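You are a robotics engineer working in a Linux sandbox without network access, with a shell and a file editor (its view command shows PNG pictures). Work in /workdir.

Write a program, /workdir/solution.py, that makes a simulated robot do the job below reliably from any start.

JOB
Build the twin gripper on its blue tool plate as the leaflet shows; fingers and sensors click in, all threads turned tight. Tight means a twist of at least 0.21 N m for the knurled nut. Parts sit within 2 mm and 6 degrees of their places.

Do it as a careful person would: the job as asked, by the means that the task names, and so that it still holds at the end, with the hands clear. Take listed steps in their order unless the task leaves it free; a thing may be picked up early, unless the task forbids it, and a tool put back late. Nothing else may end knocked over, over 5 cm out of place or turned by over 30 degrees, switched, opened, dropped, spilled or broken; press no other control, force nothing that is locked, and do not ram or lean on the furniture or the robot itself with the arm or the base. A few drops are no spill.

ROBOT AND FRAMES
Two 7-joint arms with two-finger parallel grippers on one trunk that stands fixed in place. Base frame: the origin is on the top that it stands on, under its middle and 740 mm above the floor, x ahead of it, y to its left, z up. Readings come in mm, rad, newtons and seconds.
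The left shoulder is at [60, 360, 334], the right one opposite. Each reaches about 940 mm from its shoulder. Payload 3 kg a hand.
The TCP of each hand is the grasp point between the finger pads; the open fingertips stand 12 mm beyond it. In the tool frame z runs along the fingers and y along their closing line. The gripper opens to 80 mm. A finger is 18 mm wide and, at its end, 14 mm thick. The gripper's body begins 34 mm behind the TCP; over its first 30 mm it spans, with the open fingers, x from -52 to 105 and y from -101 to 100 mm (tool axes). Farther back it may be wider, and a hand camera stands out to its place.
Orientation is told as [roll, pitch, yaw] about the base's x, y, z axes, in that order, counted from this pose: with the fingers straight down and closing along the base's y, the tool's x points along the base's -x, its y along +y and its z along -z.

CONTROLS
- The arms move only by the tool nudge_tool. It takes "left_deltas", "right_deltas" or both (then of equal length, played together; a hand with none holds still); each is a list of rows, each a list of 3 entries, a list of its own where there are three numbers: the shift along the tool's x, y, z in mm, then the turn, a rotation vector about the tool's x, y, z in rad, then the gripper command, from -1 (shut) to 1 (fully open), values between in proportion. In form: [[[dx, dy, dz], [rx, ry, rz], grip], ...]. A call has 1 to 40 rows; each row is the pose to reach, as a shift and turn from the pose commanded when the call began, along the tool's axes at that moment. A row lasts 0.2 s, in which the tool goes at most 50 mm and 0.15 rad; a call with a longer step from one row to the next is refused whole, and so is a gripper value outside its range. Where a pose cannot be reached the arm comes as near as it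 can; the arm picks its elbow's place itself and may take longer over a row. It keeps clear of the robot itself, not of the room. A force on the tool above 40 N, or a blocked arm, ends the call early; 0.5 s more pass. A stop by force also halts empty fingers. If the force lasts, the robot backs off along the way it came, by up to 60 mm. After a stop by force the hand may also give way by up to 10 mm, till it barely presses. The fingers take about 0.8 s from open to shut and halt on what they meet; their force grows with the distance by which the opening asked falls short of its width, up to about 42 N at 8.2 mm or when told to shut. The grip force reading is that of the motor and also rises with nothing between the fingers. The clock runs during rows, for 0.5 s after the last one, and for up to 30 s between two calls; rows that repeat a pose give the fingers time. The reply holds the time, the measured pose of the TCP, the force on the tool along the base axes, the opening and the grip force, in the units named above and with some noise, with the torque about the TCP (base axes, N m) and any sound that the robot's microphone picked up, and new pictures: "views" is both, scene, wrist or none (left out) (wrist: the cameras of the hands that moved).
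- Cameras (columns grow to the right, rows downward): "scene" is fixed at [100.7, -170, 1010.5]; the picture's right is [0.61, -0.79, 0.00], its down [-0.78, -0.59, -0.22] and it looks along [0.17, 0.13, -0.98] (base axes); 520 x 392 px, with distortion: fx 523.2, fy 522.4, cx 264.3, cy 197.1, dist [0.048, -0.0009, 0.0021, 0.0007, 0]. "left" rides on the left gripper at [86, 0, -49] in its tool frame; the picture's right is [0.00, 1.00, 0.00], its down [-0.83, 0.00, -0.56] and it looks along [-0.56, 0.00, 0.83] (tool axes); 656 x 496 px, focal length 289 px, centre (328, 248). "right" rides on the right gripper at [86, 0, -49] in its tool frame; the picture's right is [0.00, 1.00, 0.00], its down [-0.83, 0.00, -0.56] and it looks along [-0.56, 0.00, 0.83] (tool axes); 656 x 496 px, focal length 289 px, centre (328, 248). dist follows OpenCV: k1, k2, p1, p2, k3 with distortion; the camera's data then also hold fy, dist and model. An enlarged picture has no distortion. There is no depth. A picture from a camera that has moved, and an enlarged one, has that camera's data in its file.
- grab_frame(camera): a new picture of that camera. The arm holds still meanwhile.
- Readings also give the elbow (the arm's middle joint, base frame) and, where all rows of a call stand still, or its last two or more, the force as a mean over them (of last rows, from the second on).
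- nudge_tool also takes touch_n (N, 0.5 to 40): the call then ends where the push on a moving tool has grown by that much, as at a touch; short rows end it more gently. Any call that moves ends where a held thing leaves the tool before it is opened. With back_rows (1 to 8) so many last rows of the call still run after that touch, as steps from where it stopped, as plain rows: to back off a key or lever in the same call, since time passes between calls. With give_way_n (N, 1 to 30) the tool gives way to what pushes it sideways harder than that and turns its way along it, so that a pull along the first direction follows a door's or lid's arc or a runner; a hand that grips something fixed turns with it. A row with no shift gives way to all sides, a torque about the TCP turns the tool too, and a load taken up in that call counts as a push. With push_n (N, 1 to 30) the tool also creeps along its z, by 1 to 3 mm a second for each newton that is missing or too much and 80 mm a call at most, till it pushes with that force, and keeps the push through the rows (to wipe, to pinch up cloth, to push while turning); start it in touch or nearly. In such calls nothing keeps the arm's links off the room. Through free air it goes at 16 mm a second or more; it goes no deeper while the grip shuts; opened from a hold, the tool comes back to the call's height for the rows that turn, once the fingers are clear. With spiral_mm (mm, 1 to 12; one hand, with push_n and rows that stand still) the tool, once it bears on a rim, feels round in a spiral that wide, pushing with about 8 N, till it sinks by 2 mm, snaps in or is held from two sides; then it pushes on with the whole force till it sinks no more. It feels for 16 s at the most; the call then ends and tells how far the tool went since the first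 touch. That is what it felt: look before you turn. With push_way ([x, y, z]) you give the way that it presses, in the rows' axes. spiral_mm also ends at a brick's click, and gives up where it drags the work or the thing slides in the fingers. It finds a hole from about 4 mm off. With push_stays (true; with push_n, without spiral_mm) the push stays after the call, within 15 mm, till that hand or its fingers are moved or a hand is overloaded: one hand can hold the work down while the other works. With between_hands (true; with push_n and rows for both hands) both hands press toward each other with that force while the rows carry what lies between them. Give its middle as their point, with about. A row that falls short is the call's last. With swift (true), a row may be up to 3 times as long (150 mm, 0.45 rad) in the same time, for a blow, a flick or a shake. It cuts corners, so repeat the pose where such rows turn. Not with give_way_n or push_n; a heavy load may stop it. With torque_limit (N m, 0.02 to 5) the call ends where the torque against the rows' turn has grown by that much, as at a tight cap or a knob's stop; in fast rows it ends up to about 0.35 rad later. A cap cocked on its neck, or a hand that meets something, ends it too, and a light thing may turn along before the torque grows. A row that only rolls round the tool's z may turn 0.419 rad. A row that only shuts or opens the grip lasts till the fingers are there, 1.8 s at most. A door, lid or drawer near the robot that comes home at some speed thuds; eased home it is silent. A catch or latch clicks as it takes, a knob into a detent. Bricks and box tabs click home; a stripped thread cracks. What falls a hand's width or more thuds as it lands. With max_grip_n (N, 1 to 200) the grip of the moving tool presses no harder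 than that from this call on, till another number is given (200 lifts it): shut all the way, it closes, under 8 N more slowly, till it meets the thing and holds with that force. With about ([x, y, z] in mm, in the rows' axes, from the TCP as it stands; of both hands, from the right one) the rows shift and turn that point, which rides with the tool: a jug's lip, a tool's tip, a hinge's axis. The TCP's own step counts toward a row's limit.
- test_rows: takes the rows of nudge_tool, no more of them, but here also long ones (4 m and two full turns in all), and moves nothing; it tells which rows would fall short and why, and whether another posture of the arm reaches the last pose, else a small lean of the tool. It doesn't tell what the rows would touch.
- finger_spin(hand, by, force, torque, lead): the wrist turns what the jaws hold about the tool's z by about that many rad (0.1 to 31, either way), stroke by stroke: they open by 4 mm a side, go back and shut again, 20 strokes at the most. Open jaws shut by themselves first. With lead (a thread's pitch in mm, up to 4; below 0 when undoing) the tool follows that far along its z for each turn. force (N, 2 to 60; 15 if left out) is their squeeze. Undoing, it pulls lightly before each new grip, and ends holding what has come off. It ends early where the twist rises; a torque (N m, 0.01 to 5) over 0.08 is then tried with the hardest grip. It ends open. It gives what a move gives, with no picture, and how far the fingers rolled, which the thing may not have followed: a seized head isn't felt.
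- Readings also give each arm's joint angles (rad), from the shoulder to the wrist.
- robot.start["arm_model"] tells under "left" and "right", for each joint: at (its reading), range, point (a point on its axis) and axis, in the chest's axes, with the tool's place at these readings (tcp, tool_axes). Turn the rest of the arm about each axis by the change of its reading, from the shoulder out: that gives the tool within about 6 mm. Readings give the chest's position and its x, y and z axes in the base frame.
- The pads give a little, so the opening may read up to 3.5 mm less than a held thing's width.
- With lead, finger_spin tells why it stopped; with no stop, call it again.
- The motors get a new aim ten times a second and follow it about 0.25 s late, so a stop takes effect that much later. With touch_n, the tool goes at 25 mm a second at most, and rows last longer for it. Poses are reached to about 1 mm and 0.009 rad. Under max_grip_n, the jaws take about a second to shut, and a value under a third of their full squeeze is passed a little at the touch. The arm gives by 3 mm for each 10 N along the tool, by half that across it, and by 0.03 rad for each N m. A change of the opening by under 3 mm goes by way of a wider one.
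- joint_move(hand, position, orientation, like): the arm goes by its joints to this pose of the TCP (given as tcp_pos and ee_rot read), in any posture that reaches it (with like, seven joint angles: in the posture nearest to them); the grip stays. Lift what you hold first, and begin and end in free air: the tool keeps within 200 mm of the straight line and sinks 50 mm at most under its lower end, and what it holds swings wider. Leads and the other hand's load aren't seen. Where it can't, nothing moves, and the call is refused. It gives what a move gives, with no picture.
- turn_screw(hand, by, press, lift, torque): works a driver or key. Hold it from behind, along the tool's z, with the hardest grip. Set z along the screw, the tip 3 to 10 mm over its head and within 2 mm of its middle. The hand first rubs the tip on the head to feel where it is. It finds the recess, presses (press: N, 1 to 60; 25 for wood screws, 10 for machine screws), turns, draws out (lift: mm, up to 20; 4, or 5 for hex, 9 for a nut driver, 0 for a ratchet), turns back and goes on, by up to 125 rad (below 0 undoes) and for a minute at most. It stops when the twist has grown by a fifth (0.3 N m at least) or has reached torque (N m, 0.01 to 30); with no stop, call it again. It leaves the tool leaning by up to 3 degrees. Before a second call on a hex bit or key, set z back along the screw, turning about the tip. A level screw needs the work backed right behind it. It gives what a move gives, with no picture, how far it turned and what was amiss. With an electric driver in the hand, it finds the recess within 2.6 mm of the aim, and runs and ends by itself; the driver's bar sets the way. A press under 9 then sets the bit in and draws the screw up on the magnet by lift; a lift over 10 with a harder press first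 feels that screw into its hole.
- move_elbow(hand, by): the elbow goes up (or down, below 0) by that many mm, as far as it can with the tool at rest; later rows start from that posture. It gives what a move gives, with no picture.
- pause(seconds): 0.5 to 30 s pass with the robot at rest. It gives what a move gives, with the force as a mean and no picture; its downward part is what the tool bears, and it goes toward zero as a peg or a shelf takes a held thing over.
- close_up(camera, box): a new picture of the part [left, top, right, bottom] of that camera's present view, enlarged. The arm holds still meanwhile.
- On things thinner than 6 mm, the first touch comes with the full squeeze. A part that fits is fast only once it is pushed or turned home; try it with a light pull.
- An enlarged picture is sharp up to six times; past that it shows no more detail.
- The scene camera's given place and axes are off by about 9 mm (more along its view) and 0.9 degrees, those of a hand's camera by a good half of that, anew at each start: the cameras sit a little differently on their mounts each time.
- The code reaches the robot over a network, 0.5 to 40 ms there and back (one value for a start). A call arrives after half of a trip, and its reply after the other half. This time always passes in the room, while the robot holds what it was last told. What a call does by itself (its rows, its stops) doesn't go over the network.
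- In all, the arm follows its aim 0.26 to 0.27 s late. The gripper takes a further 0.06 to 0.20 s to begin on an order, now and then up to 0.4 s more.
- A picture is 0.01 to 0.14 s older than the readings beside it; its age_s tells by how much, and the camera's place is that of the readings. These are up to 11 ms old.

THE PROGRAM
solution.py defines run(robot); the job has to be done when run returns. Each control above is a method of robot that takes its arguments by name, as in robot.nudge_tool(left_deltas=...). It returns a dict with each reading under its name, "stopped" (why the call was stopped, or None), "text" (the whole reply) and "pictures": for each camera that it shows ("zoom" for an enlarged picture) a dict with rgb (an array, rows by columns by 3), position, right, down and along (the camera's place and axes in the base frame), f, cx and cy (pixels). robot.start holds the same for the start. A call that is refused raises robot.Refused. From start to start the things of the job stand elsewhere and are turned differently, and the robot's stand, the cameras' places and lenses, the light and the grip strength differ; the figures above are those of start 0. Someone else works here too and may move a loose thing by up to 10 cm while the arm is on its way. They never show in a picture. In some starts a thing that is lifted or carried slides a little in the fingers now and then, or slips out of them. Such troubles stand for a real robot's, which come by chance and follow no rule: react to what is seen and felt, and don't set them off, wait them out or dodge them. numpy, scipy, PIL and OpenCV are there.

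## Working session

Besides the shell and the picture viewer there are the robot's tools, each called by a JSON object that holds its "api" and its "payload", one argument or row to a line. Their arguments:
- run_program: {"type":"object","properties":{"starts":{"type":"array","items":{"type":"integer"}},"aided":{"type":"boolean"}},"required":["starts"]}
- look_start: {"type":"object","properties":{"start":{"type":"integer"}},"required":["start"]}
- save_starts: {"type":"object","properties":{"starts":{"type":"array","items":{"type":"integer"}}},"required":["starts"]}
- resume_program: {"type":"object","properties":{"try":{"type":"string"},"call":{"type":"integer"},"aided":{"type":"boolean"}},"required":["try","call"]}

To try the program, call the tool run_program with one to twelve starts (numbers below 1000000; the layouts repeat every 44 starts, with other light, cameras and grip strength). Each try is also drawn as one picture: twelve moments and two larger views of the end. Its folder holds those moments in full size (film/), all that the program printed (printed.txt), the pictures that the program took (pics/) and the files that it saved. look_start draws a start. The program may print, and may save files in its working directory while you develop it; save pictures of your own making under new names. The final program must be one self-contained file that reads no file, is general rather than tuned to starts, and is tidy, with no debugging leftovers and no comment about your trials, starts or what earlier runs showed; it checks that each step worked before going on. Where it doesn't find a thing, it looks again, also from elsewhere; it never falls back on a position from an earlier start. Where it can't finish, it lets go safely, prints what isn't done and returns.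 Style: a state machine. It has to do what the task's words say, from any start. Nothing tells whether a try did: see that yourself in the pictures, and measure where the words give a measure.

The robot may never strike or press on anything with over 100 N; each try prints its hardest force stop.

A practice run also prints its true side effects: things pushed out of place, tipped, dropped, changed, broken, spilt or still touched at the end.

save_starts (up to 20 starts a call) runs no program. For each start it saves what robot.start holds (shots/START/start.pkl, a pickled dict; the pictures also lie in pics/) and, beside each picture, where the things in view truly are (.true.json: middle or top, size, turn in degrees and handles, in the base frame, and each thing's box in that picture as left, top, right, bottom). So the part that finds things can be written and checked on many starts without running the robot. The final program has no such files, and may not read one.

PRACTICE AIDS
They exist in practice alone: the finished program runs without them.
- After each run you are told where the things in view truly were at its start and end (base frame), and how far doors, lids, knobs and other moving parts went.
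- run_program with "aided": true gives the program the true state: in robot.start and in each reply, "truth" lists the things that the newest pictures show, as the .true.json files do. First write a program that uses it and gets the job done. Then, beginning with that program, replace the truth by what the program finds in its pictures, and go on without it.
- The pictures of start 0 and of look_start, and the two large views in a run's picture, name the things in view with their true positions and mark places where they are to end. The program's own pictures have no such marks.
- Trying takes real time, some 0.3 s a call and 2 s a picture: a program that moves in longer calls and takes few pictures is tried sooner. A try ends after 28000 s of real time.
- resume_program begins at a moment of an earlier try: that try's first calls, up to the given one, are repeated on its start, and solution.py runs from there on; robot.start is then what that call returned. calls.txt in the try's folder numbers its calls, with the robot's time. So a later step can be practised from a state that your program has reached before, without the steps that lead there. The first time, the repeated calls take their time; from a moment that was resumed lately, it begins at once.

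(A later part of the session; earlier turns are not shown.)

```bash
cd /workdir && cat src/a_head.py src/b_shapes.py
```

```text
"""Builds the twin gripper on its tool plate.

The hand cameras survey the mat and are calibrated on the plate. A state machine then fetches
one part after the other, fits it by sight and touch, and checks it before it goes on.
Lengths are in mm, angles in rad, and a pose is a 4 x 4 matrix in the base frame.
"""
import contextlib
import functools
import itertools
from dataclasses import dataclass

import cv2
import numpy as np
from scipy import ndimage
from scipy.sparse import csgraph
from scipy.spatial.transform import Rotation


# ---------------------------------------------------------------- poses

X, Y, Z = np.eye(3)
NO_POINTS = np.zeros((0, 3))
DOWN = np.diag([-1.0, 1.0, -1.0, 1.0])  # the tool with its fingers straight down


def shift(x=0.0, y=0.0, z=0.0):
    pose = np.eye(4)
    pose[:3, 3] = x, y, z
    return pose


def turn(vector):
    pose = np.eye(4)
    pose[:3, :3] = cv2.Rodrigues(np.array(vector, float))[0]
    return pose


def turned(point, angle):
    """The pose that turns things about the vertical through a point."""
    return shift(*point) @ turn(angle * Z) @ shift(*-point)


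def twist(six):
    """The pose made of a shift and a rotation vector."""
    return shift(*six[:3]) @ turn(six[3:])


def untwist(pose):
    return np.r_[pose[:3, 3], Rotation.from_matrix(pose[:3, :3]).as_rotvec()]


def inverse(pose):
    return np.linalg.inv(pose)


def carry(pose, points):
    """Points given in a frame, in the frame that holds its pose (or each of its poses)."""
    return np.asarray(points) @ np.swapaxes(pose[..., :3, :3], -1, -2) + pose[..., None, :3, 3]


def cross(a, b):
    return a[..., [1, 2, 0]] * b[..., [2, 0, 1]] - a[..., [2, 0, 1]] * b[..., [1, 2, 0]]


def unit(vectors):
    return vectors / np.maximum(np.linalg.norm(vectors, axis=-1, keepdims=True), 1e-9)


def distance(a, b):
    """How far two poses are apart, seen from above."""
    return float(np.linalg.norm(a[:2, 3] - b[:2, 3]))


def spread(low, high, step):
    """Evenly spaced values from low to high, at most a step apart."""
    return np.linspace(low, high, int(np.ceil(abs(high - low) / step)) + 1)


def circle(count):
    return np.linspace(0, 2 * np.pi, count, endpoint=False)


class Trouble(Exception):
    """A step did not go as planned."""


class NoWay(Trouble):
    """An arm cannot get to where it should go."""


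# ---------------------------------------------------------------- shapes

def line(a, b, step):
    """Samples of a straight edge: rows of a point and the edge's direction there."""
    a, b = np.asarray(a, float), np.asarray(b, float)
    count = max(1, round(np.linalg.norm(b - a) / step))
    points = a + (b - a) * ((np.arange(count) + 0.5) / count)[:, None]
    return np.hstack([points, np.tile(unit(b - a), (count, 1))])


def ring(x, y, z, radius, step):
    angle = circle(max(10, round(2 * np.pi * radius / step)))
    cos, sin, flat = np.cos(angle), np.sin(angle), np.zeros_like(angle)
    return np.c_[x + radius * cos, y + radius * sin, z + flat, -sin, cos, flat]


def across_slab(start, way, low, high):
    """Between which shares of its way a ray is within the bounds."""
    way = np.where(abs(way) < 1e-9, 1e-9, way)
    a, b = (low - start) / way, (high - start) / way
    return np.minimum(a, b), np.maximum(a, b)


class Box:
    """A block; one without thickness is a mark on a face."""

    def __init__(self, a, b, paint=None):
        self.low, self.high = np.minimum(a, b).astype(float), np.maximum(a, b).astype(float)
        self.paint = paint
        self.flat = (self.high - self.low).min() == 0
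        self.corners = np.array(list(itertools.product(*zip(self.low, self.high))))

    def moved(self, offset):
        return Box(self.low + offset, self.high + offset, self.paint)

    def holds(self, points, margin=0.0):
        return ((points >= self.low - margin) & (points <= self.high + margin)).all(-1)

    def blocks(self, points, eye):
        enter, leave = across_slab(points, eye - points, self.low + 0.2, self.high - 0.2)
        return np.maximum(enter.max(-1), 0) < np.minimum(leave.min(-1), 1)

    def skin(self, step):
        """Points on the faces, with their normals."""
        faces = []
        for axis, (level, sign) in itertools.product(range(3), ((self.low, -1), (self.high, 1))):
            lines = [spread(low, high, step) for low, high in zip(self.low, self.high)]
            lines[axis] = level[axis:axis + 1]
            face = np.stack(np.meshgrid(*lines), -1).reshape(-1, 3)
            faces.append(np.hstack([face, np.tile(sign * np.eye(3)[axis], (len(face), 1))]))
        return np.vstack(faces)

    def inner(self, depth):
        """The same shape with its faces' borders left out by so much."""
        depth = np.minimum(depth, (self.high - self.low) / 2)
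        return Box(self.low + depth, self.high - depth), depth

    def edges(self, step):
        corners = np.unique(self.corners, axis=0)
        return np.vstack([line(a, b, step) for a, b in itertools.combinations(corners, 2)
                          if np.count_nonzero(a - b) == 1])

    def outline(self, eye, step):
        return np.zeros((0, 6))


class Rod:
    """An upright cylinder with chamfered ends; one without height is a round mark."""

    def __init__(self, radius, bottom, top, paint=None, at=(0, 0), chamfer=0.0):
        self.radius, self.bottom, self.top, self.chamfer = radius, bottom, top, chamfer
        self.at, self.paint, self.flat = np.array(at, float), paint, bottom == top

    def moved(self, offset):
        return Rod(self.radius, self.bottom + offset[2], self.top + offset[2], self.paint,
                   self.at + offset[:2], self.chamfer)

    def holds(self, points, margin=0.0):
        return ((np.linalg.norm(points[..., :2] - self.at, axis=-1) <= self.radius + margin)
                & (points[..., 2] >= self.bottom - margin) & (points[..., 2] <= self.top + margin))

    def blocks(self, points, eye):
        way = eye - points
        enter, leave = across_slab(points[:, 2], way[:, 2], self.bottom + 0.2, self.top - 0.2)
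        enter, leave = np.maximum(enter, 0), np.minimum(leave, 1)
        offset, way = points[:, :2] - self.at, way[:, :2]
        nearest = np.clip(-(offset * way).sum(1) / ((way ** 2).sum(1) + 1e-9), enter, leave)
        return (enter < leave) & (np.linalg.norm(offset + nearest[:, None] * way, axis=1) < self.radius - 0.2)

    def skin(self, step):
        faces = []
        for z in spread(self.bottom, self.top, step):
            rim = ring(*self.at, z, self.radius, step)
            faces.append(np.hstack([rim[:, :3], cross(rim[:, 3:], Z)]))
        for (z, sign), radius in itertools.product(((self.bottom, -1), (self.top, 1)),
                                                   spread(0, self.radius, step)[1:]):
            rim = ring(*self.at, z, radius, step)
            faces.append(np.hstack([rim[:, :3], np.tile(sign * Z, (len(rim), 1))]))
        return np.vstack(faces)

    def inner(self, depth):
        depth = np.array([depth, depth, min(depth, (self.top - self.bottom) / 2)])
        return Rod(self.radius - depth[0], self.bottom + depth[2], self.top - depth[2], at=self.at), depth

    def edges(self, step):
        return np.vstack([ring(*self.at, z, self.radius, step)
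                          for z in {self.bottom + self.chamfer, self.top - self.chamfer}])

    def outline(self, eye, step):
        """The two lines along which the side turns away from the eye."""
        offset = eye[:2] - self.at
        if self.flat or np.linalg.norm(offset) < 3 * self.radius:
            return np.zeros((0, 6))
        angles = np.arctan2(offset[1], offset[0]) + np.arccos(self.radius / np.linalg.norm(offset)) * np.r_[-1, 1]
        feet = self.at + self.radius * np.c_[np.cos(angles), np.sin(angles)]
        return np.vstack([line((*foot, self.bottom + 1), (*foot, self.top - 1), step) for foot in feet])


PAINTS = ('mat', 'not mat', 'grey', 'dark', 'blue', 'green', 'orange', 'yellow', 'brass')


class Kind:
    """The shape of one sort of thing, with the samples by which pictures are matched to it."""

    def __init__(self, name, shapes, rests=(np.eye(4),), step=2.0, rounded=False):
        self.name, self.shapes, self.step, self.rounded = name, shapes, step, rounded
        self.solids = [shape for shape in shapes if not shape.flat]
        self.points = np.vstack([solid.skin(1.9)[:, :3] for solid in self.solids])
        self.coarse = np.vstack([solid.skin(9)[:, :3] for solid in self.solids])
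        self.middle = (self.points.min(0) + self.points.max(0)) / 2
        self.radius = np.linalg.norm(self.points - self.middle, axis=1).max()
        self.rests = [self.on_table(rest) for rest in rests]
        self.attitudes = [turn(tilt * X) @ turn(spin * Z) @ shift(*-self.middle) for tilt in spread(0, np.pi, 0.4)
                          for spin in circle(1 if rounded else max(1, round(12 * np.sin(tilt))))]
        self.edges = np.vstack([self.creases(shape) for shape in shapes])
        self.patches = np.vstack([self.painted(shape) for shape in shapes if shape.paint])

    def on_table(self, pose):
        """The pose with the thing's middle over the origin and its lowest point at zero."""
        x, y, _ = carry(pose, [self.middle])[0]
        return shift(-x, -y, -carry(pose, self.points)[:, 2].min()) @ pose

    def holds(self, points, margin=0.0):
        return np.any([solid.holds(points, margin) for solid in self.solids], axis=0)

    def blocks(self, points, eye):
        return np.any([solid.blocks(points, eye) for solid in self.solids], axis=0)

    def creases(self, shape):
        """A shape's edges, less those where it runs flush into another one."""
        edges = shape.edges(self.step)
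        if shape.flat or isinstance(shape, Rod):
            return edges
        first = np.roll(edges[:, 3:], 1, axis=1)
        second = np.roll(first, 1, axis=1)
        filled = sum(self.holds(edges[:, :3] + 0.2 * (a * first + b * second)).astype(int)
                     for a, b in itertools.product((-1, 1), repeat=2))
        return edges[filled % 2 == 1]

    def painted(self, shape):
        """Rows of a point on the open surface, its normal and the number of its paint."""
        inner, depth = shape.inner(1.3)
        skin = inner.skin(1.5 * self.step)
        skin[:, :3] += skin[:, 3:] * depth
        keep = ~self.holds(skin[:, :3] + 0.5 * skin[:, 3:])
        if shape.flat:
            keep &= self.holds(skin[:, :3] - 0.5 * skin[:, 3:]) & (abs(skin[:, 3:]) @ depth == 0)
        else:
            for mark in self.shapes:
                keep &= ~(mark.flat & mark.holds(skin[:, :3], 1.0))
        return np.c_[skin[keep], np.full(keep.sum(), PAINTS.index(shape.paint))]

    def visible_edges(self, eye):
        edges = np.vstack([self.edges] + [solid.outline(eye, self.step) for solid in self.solids])
        rays = unit(eye - edges[:, :3])
        return edges[~self.blocks(edges[:, :3] + 1.2 * rays, eye) & (abs((rays * edges[:, 3:]).sum(1)) < 0.95)]

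    def visible_patches(self, eye):
        patches = self.patches[(unit(eye - self.patches[:, :3]) * self.patches[:, 3:6]).sum(1) > 0.35]
        return patches[~self.blocks(patches[:, :3], eye)]


def finger(name, paint, side):
    """A finger whose blade stands on the given side (in x) of its base."""
    shapes = [Box((-4.5, -4.5, 0), (4.5, 4.5, 9), 'grey'), Box((-8, -8, 9), (8, 8, 21), paint),
              Box((0, -8, 21), (8 * side, 8, 53), paint)]
    rests = [np.eye(4), turn(np.pi / 2 * X), turn(-np.pi / 2 * X), turn(side * np.pi / 2 * Y),
             turn(-side * (np.pi / 2 + 0.245) * Y), turn(np.pi * X)]
    return Kind(name, shapes, rests)


SIDES = (-1, 1)
PLATE = Kind('tool plate', [
    Box((-90, -60, 0), (90, 60, 12), 'blue'), Box((-25, -53, 12), (25, -39, 12), 'grey'),
    *[Rod(4, 12, 27, at=(52 * side, -42), chamfer=1.0) for side in SIDES],
    *[Rod(radius, 12, 12, at=(52 * side, y)) for side in SIDES for radius, y in ((7, 12), (5, 47))]], step=4.0)
BUSH = Kind('centring bush', [
    Rod(6, 0, 19, 'brass', chamfer=1.0), Rod(3, 19, 19, 'dark'), Rod(3, 0, 0, 'dark')],
    [np.eye(4), turn(np.pi / 2 * X)], step=1.5, rounded=True)
BODY = Kind('gripper body', [
    Box((-23, -14, 0), (23, 14, 46), 'grey'), Box((-14, -68, 0), (14, -14, 8), 'grey'),
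    *[Box((2.5 * side, -11, 46), (22.5 * side, 11, 58), 'grey') for side in SIDES],
    *[Box((7.2 * side, -5.3, 58), (17.8 * side, 5.3, 58), 'dark') for side in SIDES],
    Box((-23, -14, 18), (23, -14, 28), 'dark'), Rod(4.6, 8, 8, at=(0, -54))],
    [np.eye(4), turn(np.pi / 2 * Y), turn(-np.pi / 2 * Y), turn(-np.pi / 2 * X), turn(np.pi * X),
     turn(0.72 * X)], step=3.0)
NUT = Kind('knurled nut', [
    Rod(14, 5.7, 16, 'grey', chamfer=0.6), Rod(9, 0, 5.7, 'grey'), Rod(4.3, 16, 16), Rod(4.3, 0, 0)],
    [np.eye(4), turn(np.pi / 2 * X), turn(np.pi * X)], rounded=True)
SENSOR = Kind('sleeve sensor', [
    Rod(4, 0, 8.2, 'grey', chamfer=0.6), Rod(8.4, 8.2, 12.4, 'grey'), Rod(6, 12.4, 32.3, 'grey'),
    Rod(7, 32.3, 58, 'yellow', chamfer=0.4)],
    [np.eye(4), turn(1.6 * X), turn(np.pi * X)], rounded=True)
VEE = finger('vee finger', 'green', 1)
FLAT = finger('flat finger', 'orange', -1)
HOLES = [(x, y) for x in (-22, 22) for y in (-22, 22)]  # of the finger stand; a peg fits them only crosswise
STAND_FEET = [Box((-62, -12, 0), (62, 12, 3.3), 'grey'), *[Rod(5, 3.3, 5.5, at=(52 * side, 0)) for side in SIDES]]
FINGER_STAND = Kind('finger stand', [
    Box((-40, -40, 0), (40, 40, 15.8), 'grey'), *STAND_FEET,
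    *[Box((x - 4.6, y - 4.6, 15.8), (x + 4.6, y + 4.6, 15.8)) for x, y in HOLES]], step=4.0)
SENSOR_STAND = Kind('sensor stand', [
    Box((-40, -15, 0), (40, 15, 15.8), 'grey'), *STAND_FEET,
    *[Rod(4.7, 15.8, 15.8, at=(22 * side, 0)) for side in SIDES]], step=4.0)
PARTS = (BUSH, BODY, NUT, SENSOR, VEE, FLAT)
FINGERS = (VEE, FLAT)
CLICKING = (SENSOR, VEE, FLAT)
```

```bash
cd /workdir && cat src/i_build.py
```

```text
# ---------------------------------------------------------------- the job

class Builder:
    """The state machine: each state is a method that returns the next state."""
    LOOKOUTS = {'left': ((450, 20), (450, 200), (500, 360), (250, 330), (220, 160), (170, 20)),
                'right': ((220, -170), (450, -190), (450, -400), (270, -360), (430, -620), (220, -640))}
    CLICK = 26.0               # N, the push that takes a sensor or a finger home
    TIGHT = (0.3, 0.26, 0.23)  # N m, the twists to try for a nut
    SEATED = 1.5               # how far above its seat a part may seem to be
    SEEN = 0.5                 # the rating from which a part counts as being in its slot
    MOST_TROUBLES, MOST_MOVES, MOST_SEARCHES, MOST_IMPASSES = 40, 70, 8, 4

    def __init__(self, robot):
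        left, right = self.arms = Arm(robot, 'left'), Arm(robot, 'right')
        left.other, right.other = right, left
        self.scene = Scene()
        self.planner = Planner(self.scene, [])
        self.arm = right
        self.views, self.unsure = [], []
        self.pick = self.place = None
        self.held = self.gripped = None  # the held part's pose in the tool frame, now and when it was taken
        self.troubles = self.moves = self.searches = self.impasses = self.inspections = self.tries = self.stops = 0

    def run(self):
        state = self.begin
        while state:
            state = self.step(state)

    def step(self, state):
        try:
            return state()
        except Trouble as trouble:
            self.troubles += 1
            print(f'{state.__name__}: {trouble}')
            if state in (self.approach, self.grip):
                self.scene.mishaps.append(self.pick.thing.middle)
            return self.recover if self.troubles < self.MOST_TROUBLES else self.give_up

    # -- helpers

    def use(self, arm, relief):
        """Makes room for an arm by parking the other one."""
        with contextlib.suppress(NoWay):
            arm.other.park(relief)
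        self.arm = arm

    def visit(self, arm, options, relief):
        """Goes to the first of some viewpoints that has a free way; returns that one or None."""
        for option in options[:4]:
            with contextlib.suppress(NoWay):
                arm.travel(option[1], relief)
                return option
        return None

    def overview(self, arms):
        """Pictures of the whole mat from above."""
        views, relief = [], self.scene.cover(125)
        offset = 45 * np.array([np.cos(2.4 * self.searches), np.sin(2.4 * self.searches)]) * (self.searches > 0)
        for arm in arms:
            self.use(arm, relief)
            for lookout in self.LOOKOUTS[arm.side]:
                if lookout[1] < -450:  # only if the mat goes on that far
                    if Volume(views, np.subtract(lookout, 50), np.add(lookout, 50)).paint('mat', 0).mean() < 0.15:
                        continue
                options = self.planner.viewpoints(arm, (*(lookout + offset), 0), relief, (0,), (360,))
                options.sort(key=lambda option: 0.12 * abs(option[1] - arm.joints).max() - option[0])
                if self.visit(arm, options, relief):
                    views.append(arm.look(past_load=True))
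        return views

    def look_round(self, arm, target, ranges, span):
        """Pictures of a place from sides that differ as much as the arm allows; each takes in the given span."""
        relief = self.scene.cover(125)
        self.use(arm, relief)
        options = self.planner.viewpoints(arm, target, relief, (0.25, 0.55, 0.85), ranges)
        views, yaws = [], []

        def appeal(option):
            merit, joints, yaw, length = option
            novelty = min([abs(np.sin((yaw - old) / 2)) for old in yaws], default=1.0)
            return min(merit, 0.8) * (novelty + 0.1) * ranges[0] / length - 0.02 * abs(joints - arm.joints).max()

        for _ in range(3):
            options.sort(key=appeal, reverse=True)
            option = self.visit(arm, options, relief)
            options = [other for other in (options if option else options[4:]) if other is not option]
            if option:
                yaws.append(option[2])
                views.append(arm.look(target, max(1.0, option[3] * PICTURE[1] / FOCAL / span), past_load=True))
        return views

    def nearest_arm(self, point):
        """The arm that is to look at a point: the busy one, unless it is free and much farther off."""
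        return min(self.planner.arms if self.held is None else [self.arm], key=lambda arm: (
            np.linalg.norm((arm.kinematics.shoulder - point)[:2]) - 250 * (arm is self.arm)))

    @property
    def kind(self):
        return self.pick.thing.kind

    def holding(self):
        return self.held is not None and self.arm.width > 0.5 * self.pick.grasp.width and self.arm.squeeze > 10

    def check_hold(self):
        if not self.holding():
            raise Trouble(f'the {self.kind.name} is not in the fingers')

    def close_on_part(self):
        """Goes down to the chosen part and shuts the fingers on it."""
        arm, pick = self.arm, self.pick
        goal = pick.pose @ pick.grasp.pose
        arrived = arm.move(shift(z=50) @ goal, step=20) and arm.move(goal, step=4, touch_n=6)
        if arrived:
            arm.move(opening=0, max_grip_n=200)
        if not arrived or not -4 < arm.width - pick.grasp.width < 2:
            arm.shunned.append(pick.hover)
            self.scene.lose(pick.thing)
            raise Trouble(f'the fingers did not {"get" if arrived else "reach"} the {self.kind.name}')

    def let_go(self, gap=Planner.RELEASE):
        self.arm.ease()
        self.arm.move(opening=self.pick.grasp.width + gap, rest=1)
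        self.held, self.arm.load = None, NO_POINTS

    def height(self):
        """How far the held part is above its seat."""
        return (self.arm.pose @ self.held - self.place.pose)[2, 3]

    def sight_hold(self, view):
        """Finds how the part sits in the fingers: as it was gripped, unless it has plainly slid."""
        kind = self.kind
        plumb = turn(np.arctan2(-view.tool[2, 0], -view.tool[2, 2]) * Y)

        def attempt(slid, tipped, spreads):
            def held(numbers):
                return plumb @ twist(numbers + (0, 0, slid, 0, tipped, 0)) @ inverse(plumb) @ self.gripped

            numbers = fit(kind, [view], lambda numbers, _: view.tool @ held(numbers), spreads, (2.5, 1.5, 1, 0.7))
            support = view.edge_support(kind, view.tool @ held(numbers), ())
            return support.sum() / (len(support) + 1), abs(numbers[0]), held(numbers)

        support, aside, self.held = attempt(0, 0, (1.0, 0.4, 0.05, 0.004, 0.01, 0.004))
        ways = itertools.product((1.5, 4, 7, 10, 13) + (-1.5, -4) * (self.tries > 0),
                                 (0,) if kind.rounded and self.pick.grasp.lean < 0.01 else (-0.08, 0, 0.08))
        best = max((attempt(*way, (0.4, 0.4, 2.5, 0.004, 0.03, 0.004)) for way in ways), key=lambda result: result[0])
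        if best[0] > support + (0.05 if aside < 1.3 else -0.03):
            support, _, self.held = best
        self.arm.load = carry(self.held, kind.coarse)
        return support

    def follow_holder(self, view, part):
        """Finds the plate or the stand anew, and with it the place of the part."""
        holder, before = self.place.holder, self.place.holder.pose
        self.scene.track([view], holder, [part])
        if self.scene.plate.rating == 0:
            raise Trouble('the plate is not where it was')
        seat, self.place.pose = self.place.pose, holder.pose @ inverse(before) @ self.place.pose
        if np.linalg.norm(untwist(inverse(seat) @ self.place.pose) / (12, 12, 12, 1, 1, 0.1)) > 1:
            raise Trouble(f'the {holder.kind.name} has moved')

    def sight(self):
        """Looks at the held part and at its place; returns the tool's pose that puts the one into the other."""
        self.check_hold()
        view = self.arm.look()
        self.sight_hold(view)
        self.follow_holder(view, Thing(self.kind, self.arm.pose @ self.held))
        return self.place.pose @ inverse(self.held)

    def sight_seated(self):
        """How far the part stands above its seat, seen from here or else from higher up; None if it is not there."""
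        for rise in (0, 35):
            if rise:
                self.arm.rise(rise, step=15)
            view = self.arm.look()
            self.follow_holder(view, Thing(self.kind, self.place.pose))
            seen = self.scene.in_hole(self.kind, self.place.pose, self.place.depth, [view])
            if seen.rating > self.SEEN:
                return seen.pose[2, 3] - self.place.pose[2, 3]
        self.scene.doubt = self.place.pose[:3, 3]
        if self.place.slot:
            self.place.slot.started = False
        return None

    def give_back(self, height):
        """Counts the part as loose again, standing so high above its place."""
        self.scene.loose.append(Thing(self.kind, shift(z=height) @ self.place.pose, PLAIN))
        if self.place.slot:
            self.place.slot.started = False

    # -- finding the things

    def begin(self):
        for arm in self.arms:
            arm.move(shift(430, np.clip(arm.pose[1, 3], -620, 620), max(arm.pose[2, 3], 340)) @ DOWN, opening=0)
        return self.survey

    def survey(self):
        self.views = self.overview(self.arms)
        return self.calibrate

    def calibrate(self):
        """Finds the plate, and by it how each hand's camera sits."""
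        rough = self.scene.rough_plate(self.views)
        for arm in self.arms[::-1] * 2:
            if rough is not None and arm not in self.planner.arms:
                views = self.look_round(arm, carry(rough, [12 * Z])[0], (290, 380, 480), 270)
                if len(views) > 1 and self.scene.calibrate(arm, views + [v for v in self.views if v.arm is arm], rough):
                    self.planner.arms.append(arm)
        if not self.planner.arms:
            self.searches += 1
            return self.survey if self.searches < self.MOST_SEARCHES else self.finish
        return self.take_stock

    def take_stock(self):
        volume = Volume([view for view in self.views if view.arm in self.planner.arms], *Scene.AREA)
        self.scene.find_stands(volume)
        self.unsure = [thing for thing in self.scene.search(volume) if not thing.plain]
        self.scene.map_fixtures(volume)
        self.views, self.searches = [], 0
        return self.confirm

    def find(self):
        """Looks for what is missing: first round the place in doubt, then all over the mat."""
        scene, place = self.scene, self.scene.doubt
        self.searches = 0 if place is not None else self.searches + 1
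        if self.searches > self.MOST_SEARCHES:
            return self.give_up
        self.arm.rise_above(135)
        if place is not None:
            views = self.look_round(self.nearest_arm(place), place * (1, 1, 0), (300, 400), 700)
        else:
            views = self.overview(self.planner.arms if self.held is None else [self.arm])
        area = Scene.AREA if place is None else (place[:2] - 240, place[:2] + 240)
        scene.track(views)
        if scene.plate.rating == 0:
            scene.find_plate(Volume(views, *area))
        if self.held is None and scene.plate.rating > 0:
            self.unsure = [thing for thing in scene.search(Volume(views, *area, scene.relief())) if not thing.plain]
        scene.doubt = None
        return self.confirm

    def confirm(self):
        """Takes a close look at each part that was not plainly seen lying on the mat."""
        if not self.unsure:
            return self.choose
        thing = self.unsure.pop()
        views = self.look_round(self.nearest_arm(thing.middle), thing.middle, (260, 340, 430), 170)
        if sum(view.sees([thing.middle])[0] for view in views) > 1 and thing in self.scene.loose:
            self.scene.loose.remove(thing)
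            volume = Volume(views, thing.middle[:2] - 90, thing.middle[:2] + 90, self.scene.relief())
            if not self.scene.search(volume, [thing.kind]):
                self.scene.refuted.append(thing)
        return self.confirm

    # -- moving a part

    def choose(self):
        """Decides on the next move, once all that it needs is known."""
        scene, due = self.scene, self.scene.due()
        wanted = () if self.held is not None else PARTS if self.searches < 2 else [slot.kind for slot in due]
        if (scene.plate.rating == 0 or any(scene.missing(kind) > 0 for kind in wanted)
                or (scene.doubt is not None and self.held is None)):
            return self.find
        self.tries = 0
        if self.held is not None:
            self.place = self.planner.place_for(self.arm, self.pick, self.place.slot, self.held)
            return self.deliver if self.place else self.give_up
        if not due:
            return self.inspect
        self.moves += 1
        self.pick, self.place = self.planner.next_move(due)
        if self.moves > self.MOST_MOVES:
            return self.finish
        return self.approach if self.pick else self.reconsider

    def reconsider(self):
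        """With no way to the parts that are due: forgets them and looks again, since they may have been misjudged."""
        scene = self.scene
        doubted = [thing for thing in scene.loose if any(slot.kind is thing.kind for slot in scene.due())]
        scene.loose = [thing for thing in scene.loose if thing not in doubted]
        scene.refuted += [thing for thing in doubted if not thing.plain]
        self.impasses += 1
        return self.find if self.impasses < self.MOST_IMPASSES else self.finish

    def approach(self):
        """Goes above the part and looks at it from there."""
        pick, relief = self.pick, self.scene.cover()
        arm, thing = pick.arm, pick.thing
        self.use(arm, relief)
        arm.move(opening=pick.opening)
        arm.travel(pick.hover, relief)
        arm.snaps = self.stops = 0
        if self.place.slot and self.place.slot.started:
            return self.screw if self.kind is NUT else self.check
        dragging = self.place.slot and self.place.slot.filled
        thing = self.scene.plate if dragging else thing
        before = thing.pose
        self.scene.track([arm.look()], thing)
        change = thing.pose @ inverse(before)
        if self.scene.doubt is not None or distance(thing.pose, before) > 6 or abs(change[1, 0]) > 0.2:
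            return self.choose
        pick.pose = change @ pick.pose
        return self.drag if dragging else self.grip if pick.opening else self.rake

    def rake(self):
        """Presses the shut fingertips on a part that they cannot get round, and slides it into the open."""
        arm, pick = self.arm, self.pick
        goal = pick.pose @ pick.grasp.pose
        arm.shunned.append(pick.hover)
        self.scene.mishaps.append(pick.thing.middle)
        arm.move(shift(z=15) @ goal, step=15)
        arm.move(shift(z=-5) @ goal, step=0.8, touch_n=5)
        arm.rise(-1.2)
        arm.move(shift(*(self.place.pose - pick.pose)[:3, 3]) @ arm.aim, step=3, touch_n=15)
        arm.rise(Planner.HOVER, step=10)
        self.scene.lose(pick.thing)
        return self.choose

    def drag(self):
        """Takes the plate by a body and slides it a little, to where the hands get at all its slots."""
        arm, pick, plate = self.arm, self.pick, self.scene.plate
        before = plate.pose
        self.close_on_part()
        start = arm.pose
        arm.move(self.place.pose @ pick.grasp.pose, step=2, roll=0.02, touch_n=15)
        way = untwist(inverse(before) @ arm.pose @ inverse(start) @ before)
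        plate.pose = before @ twist(way * (1, 1, 0, 0, 0, 1))
        self.let_go(13)
        arm.rise(Planner.HOVER, step=15)
        self.scene.track([arm.look()], plate)
        self.scene.dragged = self.scene.dragged @ inverse(before) @ plate.pose
        return self.choose

    def grip(self):
        arm, pick = self.arm, self.pick
        self.close_on_part()
        self.scene.loose.remove(pick.thing)
        offset = (inverse(arm.pose) @ pick.pose @ pick.grasp.pose)[:3, 3] * (1, 0, 1)
        self.held = self.gripped = shift(*offset) @ inverse(pick.grasp.pose)
        arm.load = carry(self.held, self.kind.coarse)
        arm.rise(10, step=4)
        arm.rise(Planner.HOVER - 10, step=20)
        return self.deliver

    def deliver(self):
        self.check_hold()
        self.arm.travel(self.place.hover, self.scene.cover())
        self.check_hold()
        return self.insert if self.place.holder else self.set_down

    def set_down(self):
        """Puts the part on the mat, for another grasp or the other hand."""
        arm, kind = self.arm, self.kind
        self.sight_hold(arm.look())
        to_blade = 0.012 * np.sign(round(kind.points[:, 0].mean()))  # a finger falls unless it is let go leaning so
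        goal = self.place.pose @ self.place.askew @ turn(to_blade * Y) @ inverse(self.held)
        arm.move(shift(z=8) @ goal, step=20)
        self.check_hold()
        arm.move(shift(z=-10) @ goal, step=0.7, touch_n=2.5)
        self.let_go(13)
        self.give_back(0)
        arm.rise(Planner.HOVER, step=15)
        self.scene.track([arm.look()], self.scene.loose[-1])
        return self.choose

    def insert(self):
        """Lines the part up by sight and pushes it in, more gently than would make it slide in the fingers."""
        arm, place = self.arm, self.place
        if self.tries == 0:
            arm.move(shift(z=place.depth + 8) @ self.sight(), step=12)
        goal = self.sight()
        if self.tries > 1:
            goal = shift(0.9 * np.cos(2.4 * self.tries), 0.9 * np.sin(2.4 * self.tries)) @ goal
        push = 6 if self.kind is NUT else min(18, 0.62 * arm.squeeze)
        arm.move(shift(z=place.depth + 3) @ goal, step=2)
        arm.move(shift(z=-10) @ goal, step=0.9, touch_n=push)
        self.check_hold()
        if self.kind is NUT:
            return self.start_nut
        if -3.5 < self.height() - place.depth < 0:  # it stands on the chamfer, which will guide it
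            arm.move(rest=12, push_n=0.8 * push, push_way=(-arm.aim[2, :3]).tolist(), give_way_n=1)
        arm.ease()
        arm.pause()
        silent = self.kind in CLICKING and place.slot and not arm.snaps
        if self.height() < (place.depth - 3.5 if self.kind in CLICKING else 4) and not (silent and self.tries < 2):
            return self.release
        self.tries += 1
        too_high = self.height() > place.depth + 5
        arm.move(shift(z=place.depth + 7) @ goal if not too_high else shift(z=10) @ arm.aim, step=4)
        if self.tries > 4 or too_high:
            arm.shunned.append(place.hover)
            place.slot = None
            raise Trouble(f'the {self.kind.name} does not go in')
        return self.insert

    def release(self):
        self.let_go()
        if self.place.slot:
            self.place.slot.started = True
        self.arm.rise(55, step=15)
        self.tries = 0
        return self.check

    def check(self):
        """Looks whether the part sits in its place; a sensor or a finger must also have clicked."""
        height, slot = self.sight_seated(), self.place.slot
        if height is None:
            return self.choose
        if slot and self.kind in CLICKING and (height > self.SEATED or not self.arm.snaps):
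            if self.tries < 2 and height < slot.depth - 3:
                return self.press
        if slot and height < self.SEATED * (2 if self.stops else 1):
            self.scene.mark(slot, True)
        elif slot and self.kind is NUT:
            return self.screw
        else:
            self.give_back(height * (height > 3))
        return self.choose

    def press(self):
        """Presses the part home with the shut fingertips."""
        arm, points = self.arm, self.kind.points
        self.tries += 1
        top = carry(self.place.pose, points[points[:, 2] > points[:, 2].max() - 0.1]).mean(0)
        tip = carry(arm.aim, [(-9 * np.sign(round(arm.aim[2, 0], 1)), 0, FINGERTIP)])[0]
        goal = shift(*(top - tip)) @ arm.aim
        arm.move(shift(z=self.place.depth + 10) @ goal, step=10)
        arm.move(opening=0)
        arm.move(shift(z=-12) @ goal, step=1.2, touch_n=self.CLICK)
        arm.move(shift(z=28) @ goal, step=10)
        arm.move(opening=self.pick.grasp.width + Planner.RELEASE)
        return self.check

    # -- the nuts

    def start_nut(self):
        """Gives the nut its first turn on the stud, and leaves it there."""
        arm = self.arm
        self.place.slot.started = True
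        arm.move(arm.aim @ turn(self.place.stroke * Z), roll=0.2, push_n=6, torque_limit=0.1)
        self.leave_nut()
        return self.screw

    def leave_nut(self):
        """Opens the fingers and rolls them back for the next stroke."""
        self.let_go()
        self.arm.move(self.place.pose @ self.pick.grasp.pose, step=4)

    def meet_nut(self):
        """Brings the open fingers round the nut on its stud; returns its height, or None if it is not there."""
        height = self.sight_seated()
        if height is not None and not self.arm.move(self.place.pose @ self.pick.grasp.pose, step=4, touch_n=10):
            raise Trouble('the fingers did not reach the nut')
        return height

    def screw(self):
        """Runs the nut down by a few strokes with a light grip, which slips before it drags the plate."""
        arm, width, height = self.arm, self.pick.grasp.width, self.meet_nut()
        if height is None:
            return self.choose
        self.tries += 1
        if self.tries > 4 and height > self.place.depth - 0.8:
            self.give_back(height)
            raise Trouble('the nut has not taken the thread')
        if self.tries > 30:
            print('the nut does not run down')
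            return self.give_up
        push = {'push_n': 5} if height > self.place.depth - 1.5 else {}
        if arm.wind(self.place.stroke, width - 3, width + Planner.RELEASE, torque_limit=0.1, **push):
            return self.screw
        self.leave_nut()
        return self.tighten

    def tighten(self):
        """Turns the nut with the hardest grip till the twist has stopped the hand twice; a push holds the plate."""
        arm, slot, height = self.arm, self.place.slot, self.meet_nut()
        if height is None:
            return self.choose
        if height > self.SEATED:
            return self.screw
        slot.twists += 1
        if slot.twists > 16:
            print('the nut does not get tight')
            return self.give_up
        arm.move(opening=0)
        push = {'push_n': min(0.8 * (arm.squeeze - 18), 14)} if arm.squeeze > 20 else {}
        arm.move(arm.aim @ turn(min(self.place.stroke, 0.6) * Z), roll=0.025,
                 torque_limit=self.TIGHT[min(slot.twists // 4, 2)], **push)
        self.stops += 'torque grew' in (arm.stopped or '')
        self.leave_nut()
        return self.tighten if self.stops < 2 else self.release

    # -- ends

    def recover(self):
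        """After trouble: rises clear, with the part if it is still in the fingers."""
        arm = self.arm
        arm.pause()
        if self.held is not None and self.place.slot and self.place.slot.started:
            self.let_go()
        if self.held is not None and not self.holding():
            self.scene.doubt = arm.pose[:3, 3]
            self.held, arm.load = None, NO_POINTS
        if self.held is None and arm.squeeze > 10 and arm.width > 2:
            arm.move(opening=arm.width + 10)
        arm.rise_above(85)
        return self.choose if self.scene.open_mat is not None else self.survey

    def inspect(self):
        """Looks at the finished work from three sides, and takes up again whatever is not in its place."""
        scene = self.scene
        self.inspections += 1
        self.arm.rise_above(135)
        middle = carry(scene.plate.pose, [50 * Z])[0]
        views = self.look_round(self.nearest_arm(middle), middle, (290, 380, 480), 270)
        scene.track(views, scene.plate)
        for slot in scene.slots:
            if scene.plate.rating > 0 and slot.kind not in (BUSH, BODY):  # these are held by the nuts
                seen = scene.in_hole(slot.kind, scene.seat(slot), slot.depth, views)
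                at_home = rate(slot.kind, scene.seat(slot), views, scene.things) or 0.0
                raised = seen.rating > max(PLAIN, at_home + 0.03) and seen.pose[2, 3] > slot.place[2] + self.SEATED
                if raised or 0 < seen.rating < self.SEEN - 0.15:
                    scene.mark(slot, False)
                    slot.started = True
        return self.finish if self.inspections > 2 or (scene.plate.rating > 0 and not scene.due()) else self.choose

    def give_up(self):
        """Puts down what is still in the fingers: on a free place if it can, else straight below."""
        arm = self.arm
        if self.holding():
            with contextlib.suppress(Trouble):
                self.scene.stands.clear()
                place = self.planner.place_for(arm, self.pick, None, self.held)
                if place:
                    arm.travel(place.hover, self.scene.cover())
            with contextlib.suppress(Trouble):
                arm.rise(-5 - carry(arm.pose, arm.load)[:, 2].min(), step=4, touch_n=3)
                self.let_go(13)
        return self.finish

    def finish(self):
        for slot in self.scene.slots:
            if not slot.filled:
                print(f'not done: {slot}')
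        for arm in (self.arm, self.arm.other):
            with contextlib.suppress(Trouble):
                arm.rise_above(135)
                arm.park(self.scene.cover())
        return None


def run(robot):
    Builder(robot).run()
```

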